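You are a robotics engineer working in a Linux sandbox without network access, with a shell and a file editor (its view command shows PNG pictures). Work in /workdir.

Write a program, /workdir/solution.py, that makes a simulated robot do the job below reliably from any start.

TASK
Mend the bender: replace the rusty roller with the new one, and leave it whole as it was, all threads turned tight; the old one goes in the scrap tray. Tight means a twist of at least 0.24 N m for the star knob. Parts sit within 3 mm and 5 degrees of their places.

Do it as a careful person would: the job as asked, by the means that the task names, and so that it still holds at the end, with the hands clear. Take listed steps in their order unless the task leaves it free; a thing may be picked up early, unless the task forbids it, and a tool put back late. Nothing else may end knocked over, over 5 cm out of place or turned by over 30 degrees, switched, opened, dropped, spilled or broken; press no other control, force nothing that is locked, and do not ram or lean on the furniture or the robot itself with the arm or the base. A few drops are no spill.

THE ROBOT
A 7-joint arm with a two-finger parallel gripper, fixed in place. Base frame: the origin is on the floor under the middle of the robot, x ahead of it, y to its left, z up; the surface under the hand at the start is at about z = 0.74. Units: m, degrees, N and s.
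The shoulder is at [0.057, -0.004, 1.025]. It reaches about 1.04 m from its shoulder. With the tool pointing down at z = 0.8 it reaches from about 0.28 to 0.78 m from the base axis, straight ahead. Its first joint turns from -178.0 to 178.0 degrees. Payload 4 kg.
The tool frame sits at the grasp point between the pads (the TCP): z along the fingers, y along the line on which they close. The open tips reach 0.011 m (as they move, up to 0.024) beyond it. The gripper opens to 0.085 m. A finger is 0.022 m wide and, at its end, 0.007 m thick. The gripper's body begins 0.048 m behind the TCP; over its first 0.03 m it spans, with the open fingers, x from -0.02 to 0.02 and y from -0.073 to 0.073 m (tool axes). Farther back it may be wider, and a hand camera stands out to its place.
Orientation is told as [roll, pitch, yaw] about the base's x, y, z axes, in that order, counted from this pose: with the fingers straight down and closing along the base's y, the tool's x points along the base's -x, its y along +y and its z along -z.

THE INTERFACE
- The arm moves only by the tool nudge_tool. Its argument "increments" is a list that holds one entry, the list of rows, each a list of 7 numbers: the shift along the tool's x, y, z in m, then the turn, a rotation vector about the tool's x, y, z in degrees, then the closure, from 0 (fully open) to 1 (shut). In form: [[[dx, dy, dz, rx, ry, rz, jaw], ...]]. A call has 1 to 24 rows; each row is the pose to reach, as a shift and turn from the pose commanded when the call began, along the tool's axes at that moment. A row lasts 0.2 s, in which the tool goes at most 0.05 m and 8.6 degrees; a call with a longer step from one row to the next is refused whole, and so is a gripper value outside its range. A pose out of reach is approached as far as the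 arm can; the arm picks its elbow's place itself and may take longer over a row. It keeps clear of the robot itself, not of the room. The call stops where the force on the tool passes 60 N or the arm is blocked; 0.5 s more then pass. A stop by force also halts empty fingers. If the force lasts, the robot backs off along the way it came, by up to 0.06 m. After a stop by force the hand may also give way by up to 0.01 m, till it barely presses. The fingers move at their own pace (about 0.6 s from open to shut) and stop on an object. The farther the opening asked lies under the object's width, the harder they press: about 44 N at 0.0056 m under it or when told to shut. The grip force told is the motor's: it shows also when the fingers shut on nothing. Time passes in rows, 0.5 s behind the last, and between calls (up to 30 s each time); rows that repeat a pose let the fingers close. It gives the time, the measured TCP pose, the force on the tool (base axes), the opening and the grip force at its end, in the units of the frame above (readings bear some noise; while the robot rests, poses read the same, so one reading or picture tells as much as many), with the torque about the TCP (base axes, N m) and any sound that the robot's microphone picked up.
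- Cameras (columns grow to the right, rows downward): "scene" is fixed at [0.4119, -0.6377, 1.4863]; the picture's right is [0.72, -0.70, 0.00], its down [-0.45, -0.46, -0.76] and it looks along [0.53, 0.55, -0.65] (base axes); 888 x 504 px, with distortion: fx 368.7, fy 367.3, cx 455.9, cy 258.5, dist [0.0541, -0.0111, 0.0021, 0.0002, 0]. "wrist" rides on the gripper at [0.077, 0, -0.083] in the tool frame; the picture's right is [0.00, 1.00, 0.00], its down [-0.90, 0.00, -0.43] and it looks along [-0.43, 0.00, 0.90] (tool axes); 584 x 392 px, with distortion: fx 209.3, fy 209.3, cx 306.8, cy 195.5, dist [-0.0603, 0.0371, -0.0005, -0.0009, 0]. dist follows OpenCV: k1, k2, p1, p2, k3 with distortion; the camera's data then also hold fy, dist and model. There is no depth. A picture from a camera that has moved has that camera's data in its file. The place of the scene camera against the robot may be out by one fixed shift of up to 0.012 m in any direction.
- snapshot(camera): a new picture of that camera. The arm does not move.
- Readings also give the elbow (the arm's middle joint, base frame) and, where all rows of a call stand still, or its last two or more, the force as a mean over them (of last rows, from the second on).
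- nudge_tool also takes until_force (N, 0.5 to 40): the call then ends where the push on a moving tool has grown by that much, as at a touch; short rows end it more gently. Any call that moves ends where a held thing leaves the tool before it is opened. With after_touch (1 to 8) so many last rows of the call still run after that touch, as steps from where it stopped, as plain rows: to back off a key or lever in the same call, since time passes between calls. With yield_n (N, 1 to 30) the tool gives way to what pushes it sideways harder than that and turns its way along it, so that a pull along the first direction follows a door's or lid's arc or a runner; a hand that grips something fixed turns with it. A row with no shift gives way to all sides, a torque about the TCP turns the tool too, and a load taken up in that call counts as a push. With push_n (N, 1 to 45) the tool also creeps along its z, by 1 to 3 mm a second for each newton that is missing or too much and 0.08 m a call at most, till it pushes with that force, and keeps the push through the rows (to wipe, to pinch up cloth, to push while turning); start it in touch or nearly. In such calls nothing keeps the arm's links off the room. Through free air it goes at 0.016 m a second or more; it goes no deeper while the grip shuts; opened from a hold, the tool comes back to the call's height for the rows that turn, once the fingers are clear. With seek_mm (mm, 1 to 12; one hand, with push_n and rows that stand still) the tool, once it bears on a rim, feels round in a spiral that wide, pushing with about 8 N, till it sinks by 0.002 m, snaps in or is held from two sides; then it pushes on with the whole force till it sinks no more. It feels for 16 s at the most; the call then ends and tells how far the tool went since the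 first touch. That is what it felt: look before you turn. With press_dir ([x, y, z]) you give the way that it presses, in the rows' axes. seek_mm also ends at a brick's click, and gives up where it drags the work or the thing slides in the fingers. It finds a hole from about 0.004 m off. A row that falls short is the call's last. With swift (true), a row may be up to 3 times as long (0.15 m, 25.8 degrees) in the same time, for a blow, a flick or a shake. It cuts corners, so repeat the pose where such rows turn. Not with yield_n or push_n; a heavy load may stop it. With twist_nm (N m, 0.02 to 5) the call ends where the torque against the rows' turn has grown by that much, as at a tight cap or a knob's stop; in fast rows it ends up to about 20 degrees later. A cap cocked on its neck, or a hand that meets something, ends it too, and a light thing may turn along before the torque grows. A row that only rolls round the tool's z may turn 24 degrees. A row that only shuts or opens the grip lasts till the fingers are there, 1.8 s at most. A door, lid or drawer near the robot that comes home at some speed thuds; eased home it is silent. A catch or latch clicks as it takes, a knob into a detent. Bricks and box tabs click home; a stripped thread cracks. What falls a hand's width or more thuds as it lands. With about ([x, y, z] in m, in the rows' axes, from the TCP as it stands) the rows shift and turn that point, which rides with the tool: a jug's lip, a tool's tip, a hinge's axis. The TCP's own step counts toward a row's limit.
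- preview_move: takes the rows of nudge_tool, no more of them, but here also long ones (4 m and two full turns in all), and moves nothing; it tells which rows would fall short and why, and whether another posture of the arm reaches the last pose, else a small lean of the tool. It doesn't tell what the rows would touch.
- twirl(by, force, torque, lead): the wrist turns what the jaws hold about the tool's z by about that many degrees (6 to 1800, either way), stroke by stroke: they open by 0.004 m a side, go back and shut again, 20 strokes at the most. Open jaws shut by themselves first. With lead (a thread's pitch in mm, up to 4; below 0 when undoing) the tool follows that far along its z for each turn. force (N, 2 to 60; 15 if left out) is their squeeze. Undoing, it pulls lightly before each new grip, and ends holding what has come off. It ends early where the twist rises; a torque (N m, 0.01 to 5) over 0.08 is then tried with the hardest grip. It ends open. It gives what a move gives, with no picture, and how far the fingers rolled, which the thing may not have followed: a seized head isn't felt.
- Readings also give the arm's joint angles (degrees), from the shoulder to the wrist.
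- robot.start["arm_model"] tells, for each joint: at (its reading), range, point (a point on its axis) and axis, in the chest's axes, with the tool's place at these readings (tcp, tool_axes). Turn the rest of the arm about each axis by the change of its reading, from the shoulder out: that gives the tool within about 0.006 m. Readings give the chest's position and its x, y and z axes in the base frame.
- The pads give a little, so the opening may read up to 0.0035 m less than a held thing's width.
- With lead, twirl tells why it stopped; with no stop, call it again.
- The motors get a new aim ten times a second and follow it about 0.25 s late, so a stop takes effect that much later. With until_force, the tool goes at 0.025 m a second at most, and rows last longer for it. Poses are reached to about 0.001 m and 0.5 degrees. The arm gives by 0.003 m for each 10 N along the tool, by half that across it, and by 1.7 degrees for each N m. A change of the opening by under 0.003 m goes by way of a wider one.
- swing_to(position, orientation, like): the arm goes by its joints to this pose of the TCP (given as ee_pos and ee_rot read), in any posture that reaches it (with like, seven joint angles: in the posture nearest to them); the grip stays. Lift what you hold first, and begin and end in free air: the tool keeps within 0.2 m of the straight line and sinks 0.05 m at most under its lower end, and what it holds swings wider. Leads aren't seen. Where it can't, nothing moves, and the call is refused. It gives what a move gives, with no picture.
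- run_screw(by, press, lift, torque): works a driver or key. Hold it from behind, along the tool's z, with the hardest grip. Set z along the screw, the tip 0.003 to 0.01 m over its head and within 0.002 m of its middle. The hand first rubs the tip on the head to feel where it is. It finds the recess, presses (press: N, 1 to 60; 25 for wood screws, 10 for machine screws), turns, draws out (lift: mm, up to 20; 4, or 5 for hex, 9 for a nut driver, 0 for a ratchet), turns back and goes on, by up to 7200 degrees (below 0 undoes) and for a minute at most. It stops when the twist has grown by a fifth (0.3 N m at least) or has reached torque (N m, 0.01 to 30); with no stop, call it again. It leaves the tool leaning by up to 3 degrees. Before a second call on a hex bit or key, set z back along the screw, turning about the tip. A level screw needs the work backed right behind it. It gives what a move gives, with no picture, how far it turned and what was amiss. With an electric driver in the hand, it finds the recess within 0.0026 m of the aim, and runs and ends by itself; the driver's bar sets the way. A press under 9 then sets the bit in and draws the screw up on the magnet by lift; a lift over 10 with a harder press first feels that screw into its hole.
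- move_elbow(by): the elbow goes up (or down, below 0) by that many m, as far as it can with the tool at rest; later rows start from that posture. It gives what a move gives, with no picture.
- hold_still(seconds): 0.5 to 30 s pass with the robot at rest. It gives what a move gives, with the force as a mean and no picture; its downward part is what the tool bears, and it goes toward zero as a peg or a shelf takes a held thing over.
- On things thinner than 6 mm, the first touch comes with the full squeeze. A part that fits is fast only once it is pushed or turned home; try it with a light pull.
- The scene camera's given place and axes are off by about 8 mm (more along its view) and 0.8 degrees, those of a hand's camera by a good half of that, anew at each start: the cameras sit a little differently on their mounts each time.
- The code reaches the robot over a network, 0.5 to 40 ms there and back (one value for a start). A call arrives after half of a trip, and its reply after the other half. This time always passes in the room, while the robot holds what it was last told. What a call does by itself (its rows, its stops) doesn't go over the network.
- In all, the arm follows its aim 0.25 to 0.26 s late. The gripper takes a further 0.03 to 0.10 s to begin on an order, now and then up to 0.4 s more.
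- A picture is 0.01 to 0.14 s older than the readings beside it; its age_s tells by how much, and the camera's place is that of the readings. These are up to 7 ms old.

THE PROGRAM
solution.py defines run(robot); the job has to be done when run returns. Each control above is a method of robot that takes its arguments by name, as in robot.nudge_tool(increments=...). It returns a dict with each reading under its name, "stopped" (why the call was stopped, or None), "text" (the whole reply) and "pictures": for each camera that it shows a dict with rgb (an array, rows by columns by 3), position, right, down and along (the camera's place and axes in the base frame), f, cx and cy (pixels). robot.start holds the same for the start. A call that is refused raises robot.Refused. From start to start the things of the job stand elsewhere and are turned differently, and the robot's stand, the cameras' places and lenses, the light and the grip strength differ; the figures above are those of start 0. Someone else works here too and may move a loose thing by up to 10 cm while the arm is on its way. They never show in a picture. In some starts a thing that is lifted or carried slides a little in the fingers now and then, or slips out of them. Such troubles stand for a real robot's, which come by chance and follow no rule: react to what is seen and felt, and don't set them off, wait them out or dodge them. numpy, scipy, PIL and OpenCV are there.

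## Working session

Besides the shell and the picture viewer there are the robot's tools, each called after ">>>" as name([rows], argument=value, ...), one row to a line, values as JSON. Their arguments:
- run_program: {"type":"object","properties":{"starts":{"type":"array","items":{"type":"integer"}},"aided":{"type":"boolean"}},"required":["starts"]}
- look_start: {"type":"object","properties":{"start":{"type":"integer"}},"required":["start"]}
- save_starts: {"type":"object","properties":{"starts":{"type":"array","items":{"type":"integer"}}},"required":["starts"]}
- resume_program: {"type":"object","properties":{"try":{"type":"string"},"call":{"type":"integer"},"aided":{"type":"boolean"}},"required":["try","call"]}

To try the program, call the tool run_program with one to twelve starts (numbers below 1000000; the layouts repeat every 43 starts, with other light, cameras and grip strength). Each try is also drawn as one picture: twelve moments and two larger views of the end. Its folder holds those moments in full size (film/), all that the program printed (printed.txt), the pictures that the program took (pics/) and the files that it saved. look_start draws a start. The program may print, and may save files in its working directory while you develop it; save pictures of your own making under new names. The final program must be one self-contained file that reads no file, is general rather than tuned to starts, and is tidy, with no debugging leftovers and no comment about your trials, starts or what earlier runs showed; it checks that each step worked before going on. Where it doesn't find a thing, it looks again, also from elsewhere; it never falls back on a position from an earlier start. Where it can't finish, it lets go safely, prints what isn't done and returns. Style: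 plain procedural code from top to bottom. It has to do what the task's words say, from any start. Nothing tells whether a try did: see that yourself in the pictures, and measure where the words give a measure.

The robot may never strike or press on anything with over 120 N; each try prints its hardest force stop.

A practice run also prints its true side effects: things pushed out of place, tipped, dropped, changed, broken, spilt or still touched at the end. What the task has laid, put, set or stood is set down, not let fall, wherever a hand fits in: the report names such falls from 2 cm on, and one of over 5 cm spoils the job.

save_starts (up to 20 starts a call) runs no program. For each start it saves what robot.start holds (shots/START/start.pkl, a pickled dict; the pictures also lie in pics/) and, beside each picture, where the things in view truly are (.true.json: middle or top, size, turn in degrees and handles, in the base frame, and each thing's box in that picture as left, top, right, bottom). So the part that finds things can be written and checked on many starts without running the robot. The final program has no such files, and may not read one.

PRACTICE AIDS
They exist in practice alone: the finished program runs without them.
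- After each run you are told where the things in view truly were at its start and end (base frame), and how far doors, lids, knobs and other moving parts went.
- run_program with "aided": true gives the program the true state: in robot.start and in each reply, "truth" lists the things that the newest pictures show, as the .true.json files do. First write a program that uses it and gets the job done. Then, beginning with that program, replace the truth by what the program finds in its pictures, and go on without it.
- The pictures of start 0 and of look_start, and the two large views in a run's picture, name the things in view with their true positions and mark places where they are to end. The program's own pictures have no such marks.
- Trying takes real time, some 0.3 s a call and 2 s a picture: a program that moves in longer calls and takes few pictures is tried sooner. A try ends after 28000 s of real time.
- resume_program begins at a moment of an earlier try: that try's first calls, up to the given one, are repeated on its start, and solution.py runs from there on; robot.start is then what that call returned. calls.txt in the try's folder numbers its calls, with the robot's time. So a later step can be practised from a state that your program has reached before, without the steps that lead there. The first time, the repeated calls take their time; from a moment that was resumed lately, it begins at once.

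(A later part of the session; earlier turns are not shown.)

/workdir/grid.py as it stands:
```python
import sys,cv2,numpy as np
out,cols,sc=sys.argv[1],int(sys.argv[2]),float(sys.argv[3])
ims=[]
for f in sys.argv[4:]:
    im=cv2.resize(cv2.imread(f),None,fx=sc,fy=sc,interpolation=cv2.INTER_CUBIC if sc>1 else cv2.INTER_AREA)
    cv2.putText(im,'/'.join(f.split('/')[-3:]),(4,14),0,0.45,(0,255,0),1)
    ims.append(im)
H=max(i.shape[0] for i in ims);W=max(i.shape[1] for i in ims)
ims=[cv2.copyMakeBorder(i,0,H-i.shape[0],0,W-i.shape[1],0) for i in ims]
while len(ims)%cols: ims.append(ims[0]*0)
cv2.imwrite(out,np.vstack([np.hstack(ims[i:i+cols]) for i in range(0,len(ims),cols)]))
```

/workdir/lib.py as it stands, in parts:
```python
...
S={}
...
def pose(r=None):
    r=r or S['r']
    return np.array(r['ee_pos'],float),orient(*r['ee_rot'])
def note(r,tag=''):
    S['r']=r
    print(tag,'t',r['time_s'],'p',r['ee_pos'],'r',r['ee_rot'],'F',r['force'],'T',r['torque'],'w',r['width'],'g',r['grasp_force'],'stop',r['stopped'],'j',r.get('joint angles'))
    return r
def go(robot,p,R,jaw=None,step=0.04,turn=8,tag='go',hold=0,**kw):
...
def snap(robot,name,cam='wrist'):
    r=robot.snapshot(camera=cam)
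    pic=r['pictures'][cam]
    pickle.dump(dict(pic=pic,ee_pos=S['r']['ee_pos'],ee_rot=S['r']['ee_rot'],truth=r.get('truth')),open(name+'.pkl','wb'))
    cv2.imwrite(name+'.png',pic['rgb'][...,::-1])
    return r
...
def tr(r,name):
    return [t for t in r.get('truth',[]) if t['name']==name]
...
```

View /workdir/v/g.png

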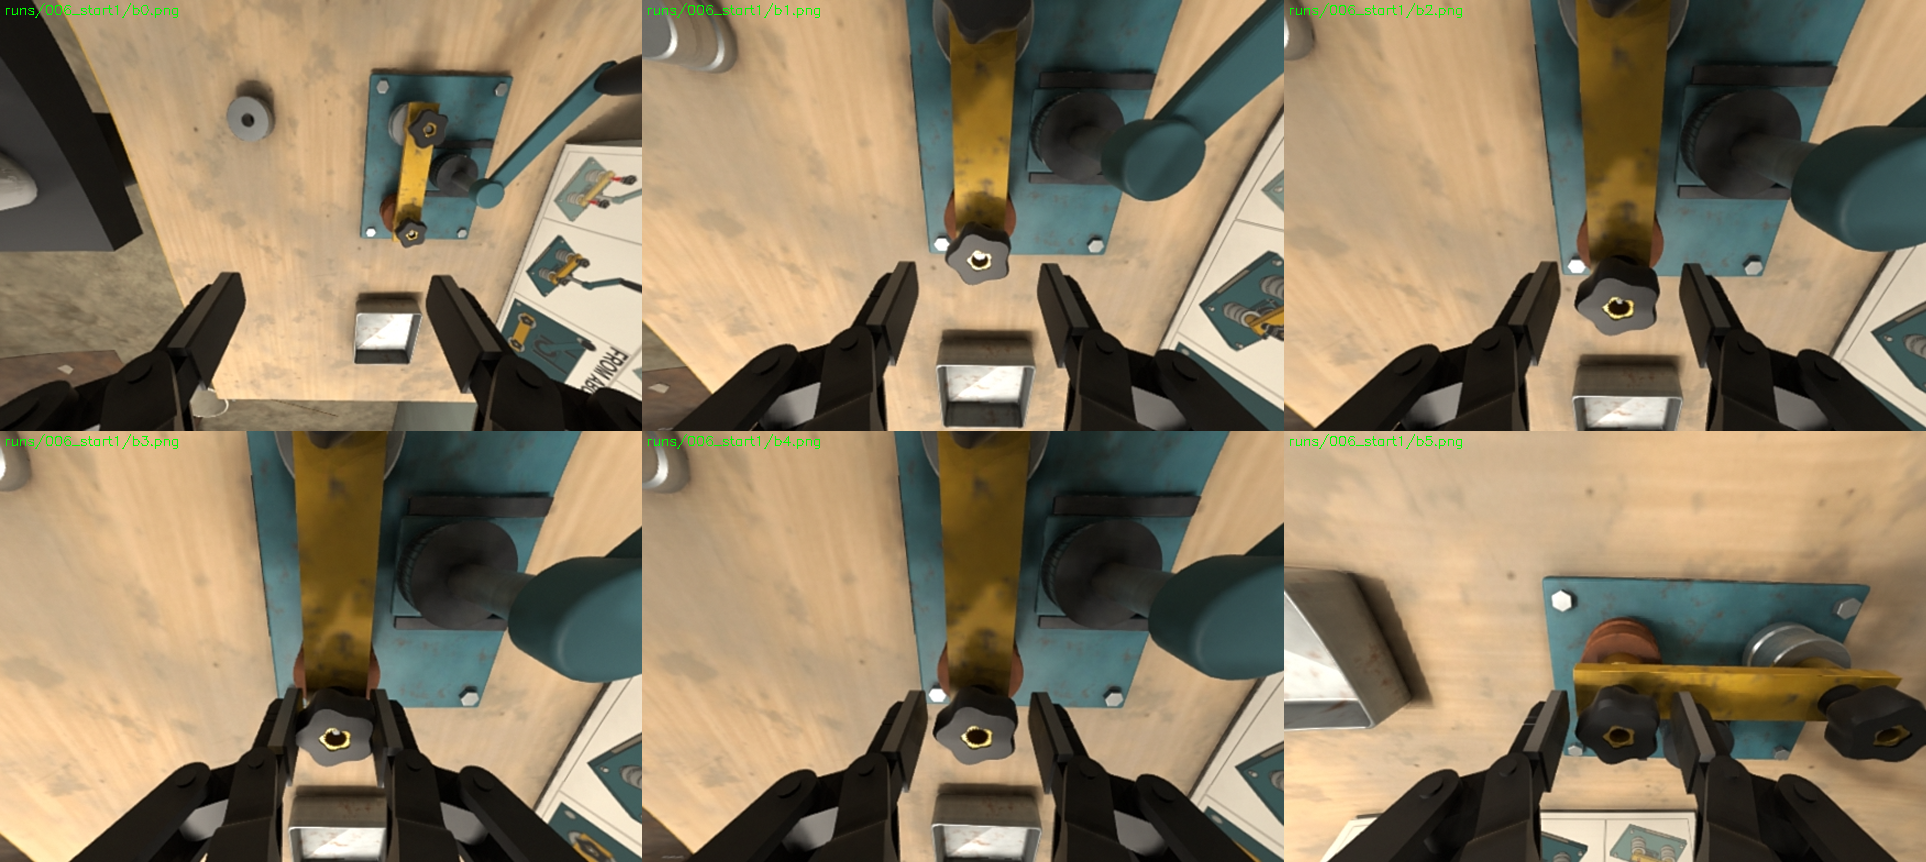

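View /workdir/v/g2.png

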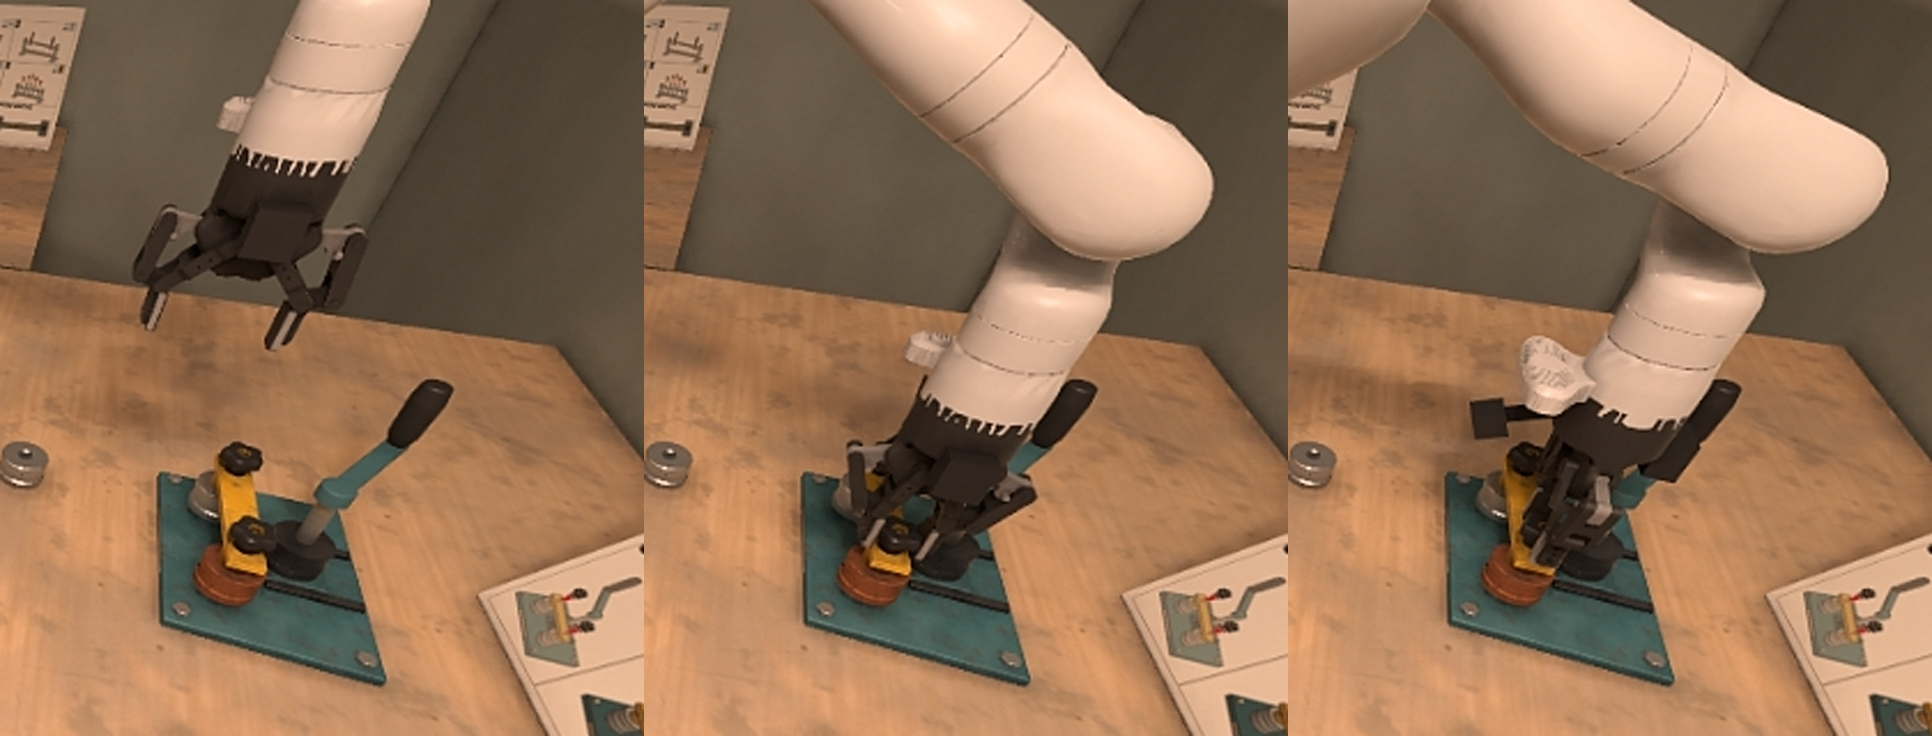

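```bash
cd /workdir; cat lib.py > solution.py; cat >> solution.py <<'E'
def run(robot):
    S['jaw']=0.4
    note(robot.hold_still(seconds=0.5))
    for i in range(6):
        r=note(robot.twirl(by=-1800,force=20,lead=-1.25),'twirl'); print(r['text'].split('chest axes')[1])
        q=snap(robot,f'c{i}'); print(tr(q,'star knob'))
        if r['width']<0.04: break
    S['jaw']=1
    p,R=pose()
    go(robot,p+[0,0,0.03],R,step=0.005)
    q=snap(robot,'d0'); print(tr(q,'star knob'))
    go(robot,p+[0,-0.03,0.04],R)
    q=snap(robot,'d1'); print(tr(q,'star knob'))
E
```

```text
(no output)
```

>>> resume_program(try="runs/006_start1", call=26, aided=true)

```text
start 1: the program ran to its end; ended at 251 s after 9 calls; force stops 0; side effects: rr knob1 is still touched; picture: runs/007_start1/film.png
truly, at the start (base frame, m): roller middle [0.638, 0.083, 0.776], turned -90.0 degrees; brass collar middle [0.638, 0.083, 0.799], turned -90.0 degrees; roller middle [0.44, 0.086, 0.756], turned 116.0 degrees; brass collar middle [0.638, -0.033, 0.799], turned -90.0 degrees; bridge bar middle [0.638, 0.025, 0.811], turned -90.0 degrees; star knob middle [0.638, 0.083, 0.827], turned -90.0 degrees; star knob middle [0.638, -0.033, 0.827], turned -90.0 degrees; rusty roller middle [0.638, -0.033, 0.776], turned -90.0 degrees; scrap tray top [0.648, -0.305, 0.744], turned -90.0 degrees; bender crank middle [0.719, 0.054, 0.823], turned to 0.0 degrees (shut 0.0, open 360.0)
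truly, at the end (base frame, m): roller middle [0.638, 0.083, 0.776], turned -90.0 degrees; brass collar middle [0.638, 0.083, 0.799], turned -90.0 degrees; roller middle [0.44, 0.086, 0.756], turned 116.0 degrees; brass collar middle [0.638, -0.033, 0.799], turned -90.0 degrees; bridge bar middle [0.638, 0.025, 0.811], turned -90.0 degrees; star knob middle [0.638, 0.083, 0.827], turned -90.0 degrees; star knob middle [0.637, -0.066, 0.879], turned 0.0 degrees; rusty roller middle [0.638, -0.033, 0.776], turned -90.0 degrees; scrap tray top [0.648, -0.305, 0.744], turned -90.0 degrees; bender crank middle [0.719, 0.054, 0.823], turned to 0.0 degrees (shut 0.0, open 360.0); scrap tray middle [0.648, -0.305, 0.757], turned -90.0 degrees; bender leaflet middle [0.97, -0.144, 0.873], turned -88.0 degrees
truly, parts that move: bender crank turns from 0 (shut) to 360 (open) degrees: 0 at the start, 0 to 0 on the way, 0 at the end
 t 141.4 p [0.638, -0.033, 0.8441] r [-0.4, 0.8, 0.0] F [-0.4, -0.2, 0.1] T [0.0, -0.01, -0.01] w 0.051 g 0.1 stop None j [-21.2, 53.5, -38.1, 71.2, 33.0, 66.9, 161.4]
twirl t 212.1 p [0.6383, -0.033, 0.8479] r [-0.1, -0.4, 0.3] F [-0.3, -0.1, -0.7] T [0.01, 0.06, -0.05] w 0.051 g 0.0 stop None j [-22.7, 53.1, -40.4, 72.6, 34.7, 66.0, 160.4]
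: [[1.0, 0.0, 0.0], [0.0, 1.0, 0.0], [0.0, 0.0, 1.0]]
fingers rolled: -720.0
strokes: 5
[{'name': 'star knob', 'centre': [0.638, 0.083, 0.827], 'size': [0.036, 0.034, 0.024], 'yaw': -90.0, 'tilt': 0, 'foot_top_z': [0.815, 0.839]}, {'name': 'star knob', 'centre': [0.638, -0.033, 0.833], 'size': [0.036, 0.034, 0.024], 'yaw': 0.0, 'tilt': 0, 'foot_top_z': [0.821, 0.845]}]
twirl t 247.5 p [0.6377, -0.0333, 0.8549] r [0.1, -0.1, 0.0] F [0.2, 0.0, -0.3] T [-0.02, -0.01, 0.01] w 0.0341 g 44.2 stop it has come off its thread and is still held j [-23.1, 53.0, -41.2, 71.8, 34.6, 67.3, 160.5]
: [[1.0, 0.0, 0.0], [0.0, 1.0, 0.0], [0.0, 0.0, 1.0]]
fingers rolled: -360.0
strokes: 3
stopped: it has come off its thread and is still held
[{'name': 'star knob', 'centre': [0.638, 0.083, 0.827], 'size': [0.036, 0.034, 0.024], 'yaw': -90.0, 'tilt': 0, 'foot_top_z': [0.815, 0.839]}, {'name': 'star knob', 'centre': [0.638, -0.033, 0.84], 'size': [0.036, 0.034, 0.024], 'yaw': 0.0, 'tilt': 0, 'foot_top_z': [0.827, 0.852]}]
go t 249.5 p [0.6383, -0.0324, 0.8859] r [0.1, -0.1, 0.0] F [0.0, 0.0, -0.3] T [0.0, -0.02, -0.02] w 0.0341 g 44.9 stop None j [-23.0, 51.1, -42.1, 69.5, 33.3, 71.2, 161.5]
[{'name': 'star knob', 'centre': [0.638, 0.083, 0.827], 'size': [0.036, 0.034, 0.024], 'yaw': -90.0, 'tilt': 0, 'foot_top_z': [0.815, 0.839]}, {'name': 'star knob', 'centre': [0.638, -0.033, 0.871], 'size': [0.036, 0.034, 0.024], 'yaw': 0.0, 'tilt': 0, 'foot_top_z': [0.858, 0.883]}]
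go t 250.5 p [0.6368, -0.0656, 0.8937] r [0.1, -0.1, 0.0] F [0.0, -0.1, -0.5] T [0.0, 0.02, 0.0] w 0.0341 g 44.5 stop None j [-26.2, 50.8, -42.4, 68.5, 33.1, 72.4, 165.1]
[{'name': 'star knob', 'centre': [0.638, 0.083, 0.827], 'size': [0.036, 0.034, 0.024], 'yaw': -90.0, 'tilt': 0, 'foot_top_z': [0.815, 0.839]}, {'name': 'star knob', 'centre': [0.637, -0.066, 0.879], 'size': [0.036, 0.034, 0.024], 'yaw': 0.0, 'tilt': 0, 'foot_top_z': [0.866, 0.891]}]
```

```bash
cd /workdir; d=$(ls -d runs/* | tail -1); echo $d; cat $d/printed.txt | cut -c1-330; python3 grid.py v/g.png 3 1.1 $d/[cd]?.png
```

```text
runs/007_start1
 t 141.4 p [0.638, -0.033, 0.8441] r [-0.4, 0.8, 0.0] F [-0.4, -0.2, 0.1] T [0.0, -0.01, -0.01] w 0.051 g 0.1 stop None j [-21.2, 53.5, -38.1, 71.2, 33.0, 66.9, 161.4]
twirl t 212.1 p [0.6383, -0.033, 0.8479] r [-0.1, -0.4, 0.3] F [-0.3, -0.1, -0.7] T [0.01, 0.06, -0.05] w 0.051 g 0.0 stop None j [-22.7, 53.1, -40.4, 72.6, 34.7, 66.0, 160.4]
: [[1.0, 0.0, 0.0], [0.0, 1.0, 0.0], [0.0, 0.0, 1.0]]
fingers rolled: -720.0
strokes: 5
[{'name': 'star knob', 'centre': [0.638, 0.083, 0.827], 'size': [0.036, 0.034, 0.024], 'yaw': -90.0, 'tilt': 0, 'foot_top_z': [0.815, 0.839]}, {'name': 'star knob', 'centre': [0.638, -0.033, 0.833], 'size': [0.036, 0.034, 0.024], 'yaw': 0.0, 'tilt': 0, 'foot_top_z': [0.821, 0.845]}]
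twirl t 247.5 p [0.6377, -0.0333, 0.8549] r [0.1, -0.1, 0.0] F [0.2, 0.0, -0.3] T [-0.02, -0.01, 0.01] w 0.0341 g 44.2 stop it has come off its thread and is still held j [-23.1, 53.0, -41.2, 71.8, 34.6, 67.3, 160.5]
: [[1.0, 0.0, 0.0], [0.0, 1.0, 0.0], [0.0, 0.0, 1.0]]
fingers rolled: -360.0
strokes: 3
stopped: it has come off its thread and is still held
[{'name': 'star knob', 'centre': [0.638, 0.083, 0.827], 'size': [0.036, 0.034, 0.024], 'yaw': -90.0, 'tilt': 0, 'foot_top_z': [0.815, 0.839]}, {'name': 'star knob', 'centre': [0.638, -0.033, 0.84], 'size': [0.036, 0.034, 0.024], 'yaw': 0.0, 'tilt': 0, 'foot_top_z': [0.827, 0.852]}]
go t 249.5 p [0.6383, -0.0324, 0.8859] r [0.1, -0.1, 0.0] F [0.0, 0.0, -0.3] T [0.0, -0.02, -0.02] w 0.0341 g 44.9 stop None j [-23.0, 51.1, -42.1, 69.5, 33.3, 71.2, 161.5]
[{'name': 'star knob', 'centre': [0.638, 0.083, 0.827], 'size': [0.036, 0.034, 0.024], 'yaw': -90.0, 'tilt': 0, 'foot_top_z': [0.815, 0.839]}, {'name': 'star knob', 'centre': [0.638, -0.033, 0.871], 'size': [0.036, 0.034, 0.024], 'yaw': 0.0, 'tilt': 0, 'foot_top_z': [0.858, 0.883]}]
go t 250.5 p [0.6368, -0.0656, 0.8937] r [0.1, -0.1, 0.0] F [0.0, -0.1, -0.5] T [0.0, 0.02, 0.0] w 0.0341 g 44.5 stop None j [-26.2, 50.8, -42.4, 68.5, 33.1, 72.4, 165.1]
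[{'name': 'star knob', 'centre': [0.638, 0.083, 0.827], 'size': [0.036, 0.034, 0.024], 'yaw': -90.0, 'tilt': 0, 'foot_top_z': [0.815, 0.839]}, {'name': 'star knob', 'centre': [0.637, -0.066, 0.879], 'size': [0.036, 0.034, 0.024], 'yaw': 0.0, 'tilt': 0, 'foot_top_z': [0.866, 0.891]}]
```

View /workdir/v/g.png

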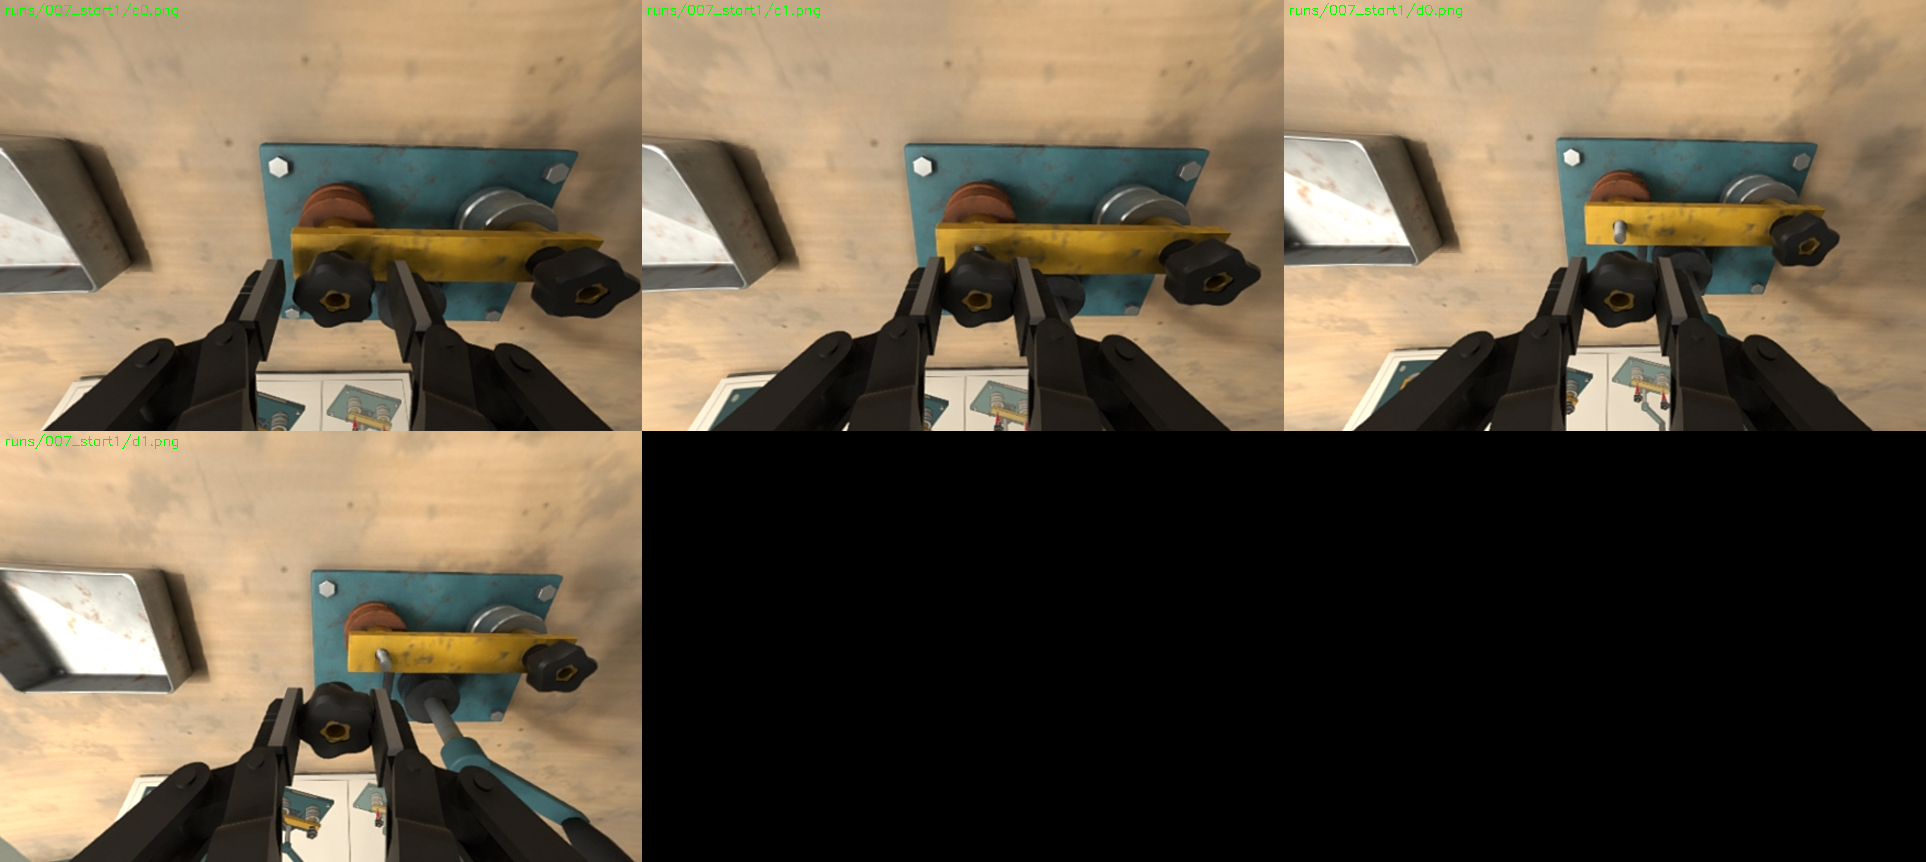

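```bash
cd /workdir; cat runs/007_start1/calls.txt | tail -12; cat > lib.py <<'E'
import numpy as np, cv2, pickle
from scipy.spatial.transform import Rotation as Rot
R0=np.diag([-1.,1.,-1.])
S={}
def orient(roll=0,pitch=0,yaw=0):
    return Rot.from_euler('xyz',[roll,pitch,yaw],degrees=True).as_matrix()@R0
def pose(r=None):
    r=r or S['r']
    return np.array(r['ee_pos'],float),orient(*r['ee_rot'])
def note(r,tag='',sync=False):
    S['r']=r
    if sync or r['stopped'] or 'cmd' not in S: S['cmd']=pose(r)
    print(tag,'t',r['time_s'],'p',r['ee_pos'],'r',r['ee_rot'],'F',r.get('mean force',r['force']),'T',r['torque'],'w',r['width'],'g',r['grasp_force'],'j',[round(x) for x in r.get('joint angles')],r['stopped'] or '',r.get('sound',''))
    known={'stopped','text','time_s','ee_pos','ee_rot','force','mean force','torque','width','grasp_force','joint angles','elbow','chest position','chest axes','truth','pictures'}
    ex={k:v for k,v in r.items() if k not in known}
    if ex: print('     ',ex)
    return r
def rows_(robot,rows,tag='rows',**kw):
    rows=[[float(x) for x in row] for row in rows]
    p,Q=S['cmd']; l=np.array(rows[-1])
    r=robot.nudge_tool(increments=[rows],**kw)
    S['cmd']=(p+Q@l[:3],Q@Rot.from_rotvec(l[3:6],degrees=True).as_matrix()); S['jaw']=l[6]
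    return note(r,tag,sync='push_n' in kw or 'yield_n' in kw)
def go(robot,p,R,jaw=None,step=0.04,turn=8,tag='go',hold=0,**kw):
    if jaw is not None: S['jaw']=jaw
    while True:
        p0,Q=S['cmd']
        d=Q.T@(np.array(p)-p0); w=Rot.from_matrix(Q.T@R).as_rotvec(degrees=True)
        n=max(1,int(np.ceil(max(np.linalg.norm(d)/step,np.linalg.norm(w)/turn))))
        m=min(n,24-hold)
        rows=[[*(d*k/n),*(w*k/n),S['jaw']] for k in range(1,m+1)]
        rows+=[rows[-1]]*hold
        r=rows_(robot,rows,tag,**kw)
        if m==n or r['stopped']: return r
def snap(robot,name,cam='wrist',show=None):
    r=robot.snapshot(camera=cam)
    pic=r['pictures'][cam]
    pickle.dump(dict(pic=pic,ee_pos=S['r']['ee_pos'],ee_rot=S['r']['ee_rot'],width=S['r']['width'],truth=r.get('truth')),open(name+'.pkl','wb'))
    cv2.imwrite(name+'.png',pic['rgb'][...,::-1])
    if show: print('   ',name,[(t['centre'],t['yaw'],t['tilt']) for t in tr(r,show)])
    return r
def tr(r,name):
    return [t for t in r.get('truth',[]) if t['name']==name]
def grip(robot,jaw):
    return rows_(robot,[[0,0,0,0,0,0,jaw]],'grip')
def J(w): return 1-w/0.0853
def roll(robot,deg,**kw):
    n=int(np.ceil(abs(deg)/24))
    return rows_(robot,[[0,0,0,0,0,deg*k/n,S['jaw']] for k in range(1,n+1)],'roll',**kw)
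def V(*a): return np.array(a,float)
E
cat lib.py > solution.py; cat >> solution.py <<'E'
def park(robot,xy,z,R,w,name,what):
    go(robot,V(*xy,0.89),R)
    go(robot,V(*xy,z+0.008),R,step=0.03)
    snap(robot,name+'_held',show=what)
    go(robot,V(*xy,z-0.008),R,step=0.002,until_force=3,tag='touch')
    grip(robot,J(w))
    snap(robot,name+'_down',show=what)
    go(robot,V(*xy,z+0.04),R)
    snap(robot,name+'_above',show=what)
    go(robot,V(*xy,0.89),R)
def run(robot):
    S['jaw']=1
    note(robot.hold_still(seconds=0.5))
    R=orient(0,0,-90)
    go(robot,V(0.52,-0.08,0.9),R)
    park(robot,(0.52,-0.08),0.74+0.028,R,0.055,'k1','star knob')
    B=V(0.638,0.083,0)
    go(robot,B+[0,0,0.89],R)
    roll(robot,198)
    Rk=S['cmd'][1]
    go(robot,B+[0,0,0.843],Rk,step=0.015,hold=2)
    snap(robot,'k2_at',show='star knob')
    op=J(0.046)
    for i in range(14):
        rows=[] if i==0 else [[0,0,0,0,0,0,op]]+[[0,0,0,0,0,24*k,op] for k in range(1,10)]
        a=216 if i else 0
        rows+=[[0,0,0,0,0,a,1]]+[[0,0,0,0,0,a-24*k,1] for k in range(1,10)]
        r=rows_(robot,rows,'stroke')
        r=rows_(robot,[[0,0,-0.0025,0,0,0,1]]*3,'pull')
        if i%3==0: snap(robot,f'k2_{i}',show='star knob')
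        if r['mean force'][2]>-2: break
        r=rows_(robot,[[0,0,0.00175,0,0,0,1]],'back')
    snap(robot,'k2_off',show='star knob')
    p,Q=S['cmd']
    go(robot,p+[0,0,0.03],Q,step=0.004,until_force=8)
    snap(robot,'k2_up',show='star knob')
E
```

```text
24 65.8 s twirl
25 65.8 s snapshot
26 140.4 s twirl
27 141.4 s hold_still
28 212.1 s twirl
29 212.1 s snapshot
30 247.5 s twirl
31 247.5 s snapshot
32 249.5 s nudge_tool
33 249.6 s snapshot
34 250.5 s nudge_tool
35 250.5 s snapshot
```

>>> resume_program(try="runs/007_start1", call=35, aided=true)

```text
start 1: the program ran to its end; ended at 350 s after 47 calls; force stops 0; side effects: rr knob0 is still touched; picture: runs/008_start1/film.png
truly, at the start (base frame, m): roller middle [0.638, 0.083, 0.776], turned -90.0 degrees; brass collar middle [0.638, 0.083, 0.799], turned -90.0 degrees; roller middle [0.44, 0.086, 0.756], turned 116.0 degrees; brass collar middle [0.638, -0.033, 0.799], turned -90.0 degrees; bridge bar middle [0.638, 0.025, 0.811], turned -90.0 degrees; star knob middle [0.638, 0.083, 0.827], turned -90.0 degrees; star knob middle [0.638, -0.033, 0.827], turned -90.0 degrees; rusty roller middle [0.638, -0.033, 0.776], turned -90.0 degrees; scrap tray top [0.648, -0.305, 0.744], turned -90.0 degrees; bender crank middle [0.719, 0.054, 0.823], turned to 0.0 degrees (shut 0.0, open 360.0)
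truly, at the end (base frame, m): roller middle [0.638, 0.083, 0.776], turned -90.0 degrees; roller middle [0.44, 0.086, 0.756], turned 116.0 degrees; brass collar middle [0.638, -0.033, 0.799], turned -90.0 degrees; bridge bar middle [0.638, 0.025, 0.811], turned -90.0 degrees; star knob middle [0.638, 0.083, 0.834], turned 59.0 degrees; star knob middle [0.52, -0.08, 0.752], turned -90.0 degrees; rusty roller middle [0.638, -0.033, 0.776], turned -90.0 degrees; scrap tray top [0.648, -0.305, 0.744], turned -90.0 degrees; bender crank middle [0.719, 0.054, 0.823], turned to 0.0 degrees (shut 0.0, open 360.0); bender leaflet middle [0.97, -0.144, 0.873], turned -88.0 degrees; scrap tray middle [0.648, -0.305, 0.757], turned -90.0 degrees
truly, parts that move: bender crank turns from 0 (shut) to 360 (open) degrees: 0 at the start, 0 to 0 on the way, 0 at the end
 -72.4] F [-7.7, -0.7, 0.7] T [-0.08, -0.21, -0.04] w 0.0355 g 44.5 j [-20, 69, -75, 70, 65, 84, 62]  
      {"joints allow a turn about the tool's z of": [310.0, -110.0]}
pull t 329.6 p [0.6381, 0.0828, 0.8478] r [-0.1, 0.1, -72.2] F [-3.2, -0.18, -2.57] T [0.13, -0.34, -0.02] w 0.0355 g 44.8 j [-20, 69, -75, 70, 65, 84, 62]  
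      {"joints allow a turn about the tool's z of": [310.0, -110.0]}
    k2_6 [([0.638, 0.083, 0.832], -15.0, 0), ([0.52, -0.08, 0.752], -90.0, 0)]
back t 330.4 p [0.6381, 0.0828, 0.8478] r [0.0, 0.2, -72.1] F [-4.3, 0.1, 1.8] T [-0.08, 0.04, -0.03] w 0.0355 g 44.7 j [-20, 69, -75, 70, 65, 84, 62]  
      {"joints allow a turn about the tool's z of": [310.0, -110.0]}
stroke t 338.1 p [0.638, 0.0831, 0.8483] r [0.1, 0.0, -72.1] F [-7.6, -0.4, 0.9] T [-0.02, -0.27, -0.05] w 0.0355 g 45.2 j [-20, 68, -75, 70, 65, 84, 62]  
      {"joints allow a turn about the tool's z of": [310.0, -110.0]}
pull t 339.2 p [0.638, 0.0831, 0.8483] r [0.1, 0.1, -72.1] F [-5.63, -0.06, -2.1] T [0.04, -0.38, 0.0] w 0.0355 g 44.5 j [-20, 69, -75, 70, 65, 84, 62]  
      {"joints allow a turn about the tool's z of": [310.0, -110.0]}
back t 340.0 p [0.6381, 0.0831, 0.8483] r [0.0, 0.3, -72.1] F [-7.5, 0.2, 0.0] T [0.12, -0.32, -0.04] w 0.0355 g 44.3 j [-20, 69, -75, 70, 64, 84, 62]  
      {"joints allow a turn about the tool's z of": [310.0, -110.0]}
stroke t 348.1 p [0.6381, 0.082, 0.8493] r [0.1, 0.0, -72.4] F [-5.3, -2.0, 1.1] T [-0.12, -0.1, -0.04] w 0.0355 g 44.9 j [-20, 68, -75, 70, 64, 84, 62]  
      {"joints allow a turn about the tool's z of": [310.0, -110.0]}
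pull t 349.2 p [0.6382, 0.082, 0.8493] r [0.0, 0.1, -72.2] F [-5.01, -1.63, -1.42] T [-0.12, -0.03, -0.03] w 0.0355 g 44.5 j [-20, 68, -75, 70, 64, 84, 62]  
      {"joints allow a turn about the tool's z of": [310.0, -110.0]}
    k2_off [([0.638, 0.083, 0.834], 59.0, 0), ([0.52, -0.08, 0.752], -90.0, 0)]
go t 350.3 p [0.6381, 0.082, 0.8493] r [0.0, 0.1, -72.2] F [-2.2, 0.2, -3.1] T [0.02, 0.06, 0.04] w 0.0355 g 45.1 j [-20, 68, -74, 70, 64, 84, 62] stopped in row 3: the force on the tool changed by as much as was asked; the commanded pose now lies on the row's line, as far along as the tool got 
      {"joints allow a turn about the tool's z of": [310.0, -110.0], 'stopped in row 3': "the force on the tool changed by as much as was asked; the commanded pose now lies on the row's line, as far along as the tool got"}
    k2_up [([0.638, 0.083, 0.834], 59.0, 0), ([0.52, -0.08, 0.752], -90.0, 0)]
```

```bash
cd /workdir; grep -v "joints allow" runs/008_start1/printed.txt | cut -c1-250; python3 grid.py v/g.png 3 1.1 runs/008_start1/k{1_held,1_down,1_above,2_at,2_3,2_off}.png
```

```text
 t 249.9 p [0.6379, -0.0647, 0.8938] r [0.1, -0.3, 0.3] F [-0.02, -0.08, -0.35] T [-0.03, 0.0, 0.01] w 0.0341 g 44.6 j [-26, 51, -43, 68, 33, 72, 165]  
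go t 252.8 p [0.5201, -0.0795, 0.9002] r [0.2, 0.0, -89.7] F [-0.5, -1.0, 1.2] T [0.01, 0.06, -0.05] w 0.0341 g 44.7 j [-25, 32, -23, 95, 14, 56, 87]  
go t 253.6 p [0.5205, -0.0803, 0.8897] r [0.1, 0.0, -89.5] F [-0.1, 0.4, -0.2] T [-0.03, -0.01, -0.02] w 0.0341 g 44.9 j [-25, 33, -23, 95, 15, 55, 87]  
go t 254.9 p [0.5205, -0.079, 0.7772] r [0.2, 0.0, -89.5] F [-0.8, -0.3, -0.4] T [-0.01, 0.02, 0.01] w 0.0341 g 44.8 j [-22, 44, -18, 101, 20, 38, 83]  
    k1_held [([0.638, 0.083, 0.827], -90.0, 0), ([0.52, -0.079, 0.762], -90.0, 1)]
touch t 256.9 p [0.5204, -0.0798, 0.7667] r [0.2, 0.1, -89.5] F [0.0, 0.3, 0.9] T [0.03, -0.02, -0.01] w 0.0341 g 45.1 j [-22, 45, -18, 102, 21, 37, 82] stopped in row 7: the force on the tool changed by as much as was asked; the commanded pose now l
grip t 257.9 p [0.5204, -0.0798, 0.7667] r [0.2, 0.0, -89.5] F [0.06, -0.06, 0.02] T [0.0, 0.03, 0.0] w 0.0546 g 0.1 j [-22, 45, -18, 102, 21, 37, 82]  
    k1_down [([0.638, 0.083, 0.827], -90.0, 0), ([0.52, -0.08, 0.752], -90.0, 0)]
go t 258.9 p [0.5188, -0.0798, 0.8087] r [-0.1, -0.2, -90.0] F [0.4, -0.3, 0.4] T [-0.02, 0.02, 0.0] w 0.0546 g 0.1 j [-23, 40, -20, 100, 19, 43, 83]  
    k1_above [([0.638, 0.083, 0.827], -90.0, 0), ([0.52, -0.08, 0.752], -90.0, 0)]
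go t 260.1 p [0.5198, -0.0806, 0.8907] r [-0.1, -0.2, -90.0] F [-0.7, -0.4, -0.5] T [-0.01, 0.0, -0.02] w 0.0546 g 0.0 j [-25, 33, -23, 95, 15, 55, 86]  
go t 262.6 p [0.6372, 0.0818, 0.8906] r [-0.1, -0.2, -90.1] F [0.5, -0.6, -0.5] T [-0.01, 0.02, 0.0] w 0.0546 g 0.0 j [-2, 47, -21, 68, 17, 68, 71]  
roll t 266.2 p [0.6384, 0.0825, 0.8903] r [0.3, 0.3, 71.5] F [-0.8, 0.3, -0.6] T [0.0, -0.01, 0.01] w 0.0546 g 0.1 j [35, 55, 61, 70, -47, 80, -87]  
go t 268.7 p [0.6384, 0.0834, 0.8429] r [0.3, 0.3, 71.8] F [-0.12, 0.08, 0.1] T [0.02, -0.01, 0.03] w 0.0546 g 0.1 j [35, 58, 58, 73, -48, 75, -85]  
    k2_at [([0.638, 0.083, 0.827], -90.0, 0), ([0.52, -0.08, 0.752], -90.0, 0)]
stroke t 272.6 p [0.638, 0.0826, 0.8439] r [0.3, 0.0, -72.3] F [-5.1, -0.1, 1.7] T [-0.11, -0.21, -0.02] w 0.0359 g 45.1 j [-19, 64, -64, 71, 56, 77, 65]  
pull t 273.7 p [0.638, 0.0826, 0.8439] r [0.3, 0.0, -72.0] F [-3.77, 0.23, -2.41] T [0.08, -0.22, -0.05] w 0.0359 g 45.1 j [-19, 64, -64, 71, 56, 77, 66]  
    k2_0 [([0.638, 0.083, 0.828], 126.0, 0), ([0.52, -0.08, 0.752], -90.0, 0)]
back t 274.5 p [0.638, 0.0826, 0.8439] r [0.3, 0.0, -72.0] F [-3.4, -0.8, 0.2] T [0.06, -0.16, 0.0] w 0.0359 g 44.9 j [-19, 64, -64, 71, 56, 77, 66]  
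stroke t 281.7 p [0.6379, 0.0829, 0.8444] r [0.1, 0.0, -72.2] F [-6.2, 0.4, -0.3] T [-0.11, -0.19, -0.02] w 0.0355 g 44.7 j [-20, 69, -75, 71, 65, 84, 62]  
pull t 282.9 p [0.6379, 0.0829, 0.8444] r [0.1, 0.0, -72.1] F [-4.68, 0.33, -3.33] T [0.04, -0.16, -0.04] w 0.0355 g 44.5 j [-20, 69, -75, 71, 65, 84, 62]  
back t 283.6 p [0.6379, 0.0829, 0.8444] r [0.1, 0.0, -72.1] F [-4.7, 0.8, 0.0] T [0.04, -0.16, 0.0] w 0.0355 g 44.3 j [-20, 69, -75, 71, 65, 84, 62]  
stroke t 291.1 p [0.6382, 0.0827, 0.8459] r [0.1, -0.1, -72.3] F [-4.0, -0.8, 2.9] T [-0.15, -0.19, -0.01] w 0.0359 g 44.6 j [-20, 69, -75, 71, 65, 84, 62]  
pull t 292.2 p [0.6382, 0.0827, 0.846] r [0.1, 0.0, -72.3] F [-2.66, -0.69, -2.13] T [-0.05, -0.21, -0.02] w 0.0359 g 44.8 j [-20, 69, -75, 70, 65, 84, 62]  
back t 293.0 p [0.6382, 0.0827, 0.8459] r [0.0, 0.1, -72.4] F [-4.1, -2.7, 2.7] T [0.05, -0.33, 0.02] w 0.0359 g 44.6 j [-20, 69, -75, 70, 65, 84, 62]  
stroke t 300.3 p [0.6381, 0.0836, 0.846] r [0.1, -0.1, -72.0] F [-7.0, 2.3, 1.5] T [-0.04, -0.22, -0.07] w 0.0359 g 45.1 j [-20, 69, -75, 70, 65, 84, 62]  
pull t 301.4 p [0.6381, 0.0835, 0.846] r [0.0, 0.2, -71.8] F [-4.99, 1.2, -2.14] T [0.1, -0.35, -0.01] w 0.0359 g 44.8 j [-20, 69, -75, 70, 65, 84, 62]  
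    k2_3 [([0.638, 0.083, 0.83], 55.0, 0), ([0.52, -0.08, 0.752], -90.0, 0)]
back t 302.2 p [0.6381, 0.0835, 0.846] r [0.0, 0.2, -71.8] F [-3.9, 0.6, 0.0] T [0.02, 0.05, -0.01] w 0.0359 g 44.4 j [-20, 69, -75, 70, 65, 84, 62]  
stroke t 309.8 p [0.6381, 0.0836, 0.8463] r [0.0, 0.0, -72.0] F [-4.9, 2.5, -0.2] T [0.04, -0.31, 0.02] w 0.0355 g 44.6 j [-20, 69, -75, 70, 65, 84, 62]  
pull t 310.9 p [0.6381, 0.0836, 0.8463] r [0.0, 0.1, -72.0] F [-3.63, 2.96, -2.21] T [0.14, -0.03, -0.05] w 0.0355 g 44.8 j [-20, 69, -75, 70, 65, 84, 62]  
back t 311.6 p [0.6381, 0.0836, 0.8463] r [0.0, 0.1, -72.0] F [-3.9, 1.8, 0.3] T [0.09, 0.04, 0.02] w 0.0355 g 44.5 j [-20, 69, -75, 70, 65, 84, 62]  
stroke t 319.1 p [0.638, 0.0826, 0.8467] r [0.1, -0.1, -72.0] F [-5.9, 0.0, -0.9] T [-0.02, 0.01, -0.03] w 0.0355 g 44.5 j [-20, 69, -75, 70, 65, 84, 62]  
pull t 320.3 p [0.638, 0.0826, 0.8467] r [0.0, 0.0, -71.9] F [-6.04, -0.7, -3.52] T [-0.05, 0.08, -0.02] w 0.0355 g 44.9 j [-20, 69, -75, 70, 65, 84, 62]  
back t 321.0 p [0.638, 0.0826, 0.8467] r [-0.1, 0.0, -71.9] F [-4.4, -0.7, -0.6] T [0.01, 0.03, 0.01] w 0.0355 g 44.9 j [-20, 69, -75, 70, 65, 84, 62]  
stroke t 328.5 p [0.6381, 0.0829, 0.8478] r [0.1, 0.0, -72.4] F [-7.7, -0.7, 0.7] T [-0.08, -0.21, -0.04] w 0.0355 g 44.5 j [-20, 69, -75, 70, 65, 84, 62]  
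pull t 329.6 p [0.6381, 0.0828, 0.8478] r [-0.1, 0.1, -72.2] F [-3.2, -0.18, -2.57] T [0.13, -0.34, -0.02] w 0.0355 g 44.8 j [-20, 69, -75, 70, 65, 84, 62]  
    k2_6 [([0.638, 0.083, 0.832], -15.0, 0), ([0.52, -0.08, 0.752], -90.0, 0)]
back t 330.4 p [0.6381, 0.0828, 0.8478] r [0.0, 0.2, -72.1] F [-4.3, 0.1, 1.8] T [-0.08, 0.04, -0.03] w 0.0355 g 44.7 j [-20, 69, -75, 70, 65, 84, 62]  
stroke t 338.1 p [0.638, 0.0831, 0.8483] r [0.1, 0.0, -72.1] F [-7.6, -0.4, 0.9] T [-0.02, -0.27, -0.05] w 0.0355 g 45.2 j [-20, 68, -75, 70, 65, 84, 62]  
pull t 339.2 p [0.638, 0.0831, 0.8483] r [0.1, 0.1, -72.1] F [-5.63, -0.06, -2.1] T [0.04, -0.38, 0.0] w 0.0355 g 44.5 j [-20, 69, -75, 70, 65, 84, 62]  
back t 340.0 p [0.6381, 0.0831, 0.8483] r [0.0, 0.3, -72.1] F [-7.5, 0.2, 0.0] T [0.12, -0.32, -0.04] w 0.0355 g 44.3 j [-20, 69, -75, 70, 64, 84, 62]  
stroke t 348.1 p [0.6381, 0.082, 0.8493] r [0.1, 0.0, -72.4] F [-5.3, -2.0, 1.1] T [-0.12, -0.1, -0.04] w 0.0355 g 44.9 j [-20, 68, -75, 70, 64, 84, 62]  
pull t 349.2 p [0.6382, 0.082, 0.8493] r [0.0, 0.1, -72.2] F [-5.01, -1.63, -1.42] T [-0.12, -0.03, -0.03] w 0.0355 g 44.5 j [-20, 68, -75, 70, 64, 84, 62]  
    k2_off [([0.638, 0.083, 0.834], 59.0, 0), ([0.52, -0.08, 0.752], -90.0, 0)]
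go t 350.3 p [0.6381, 0.082, 0.8493] r [0.0, 0.1, -72.2] F [-2.2, 0.2, -3.1] T [0.02, 0.06, 0.04] w 0.0355 g 45.1 j [-20, 68, -74, 70, 64, 84, 62] stopped in row 3: the force on the tool changed by as much as was asked; the commanded pose now lies on
    k2_up [([0.638, 0.083, 0.834], 59.0, 0), ([0.52, -0.08, 0.752], -90.0, 0)]
```

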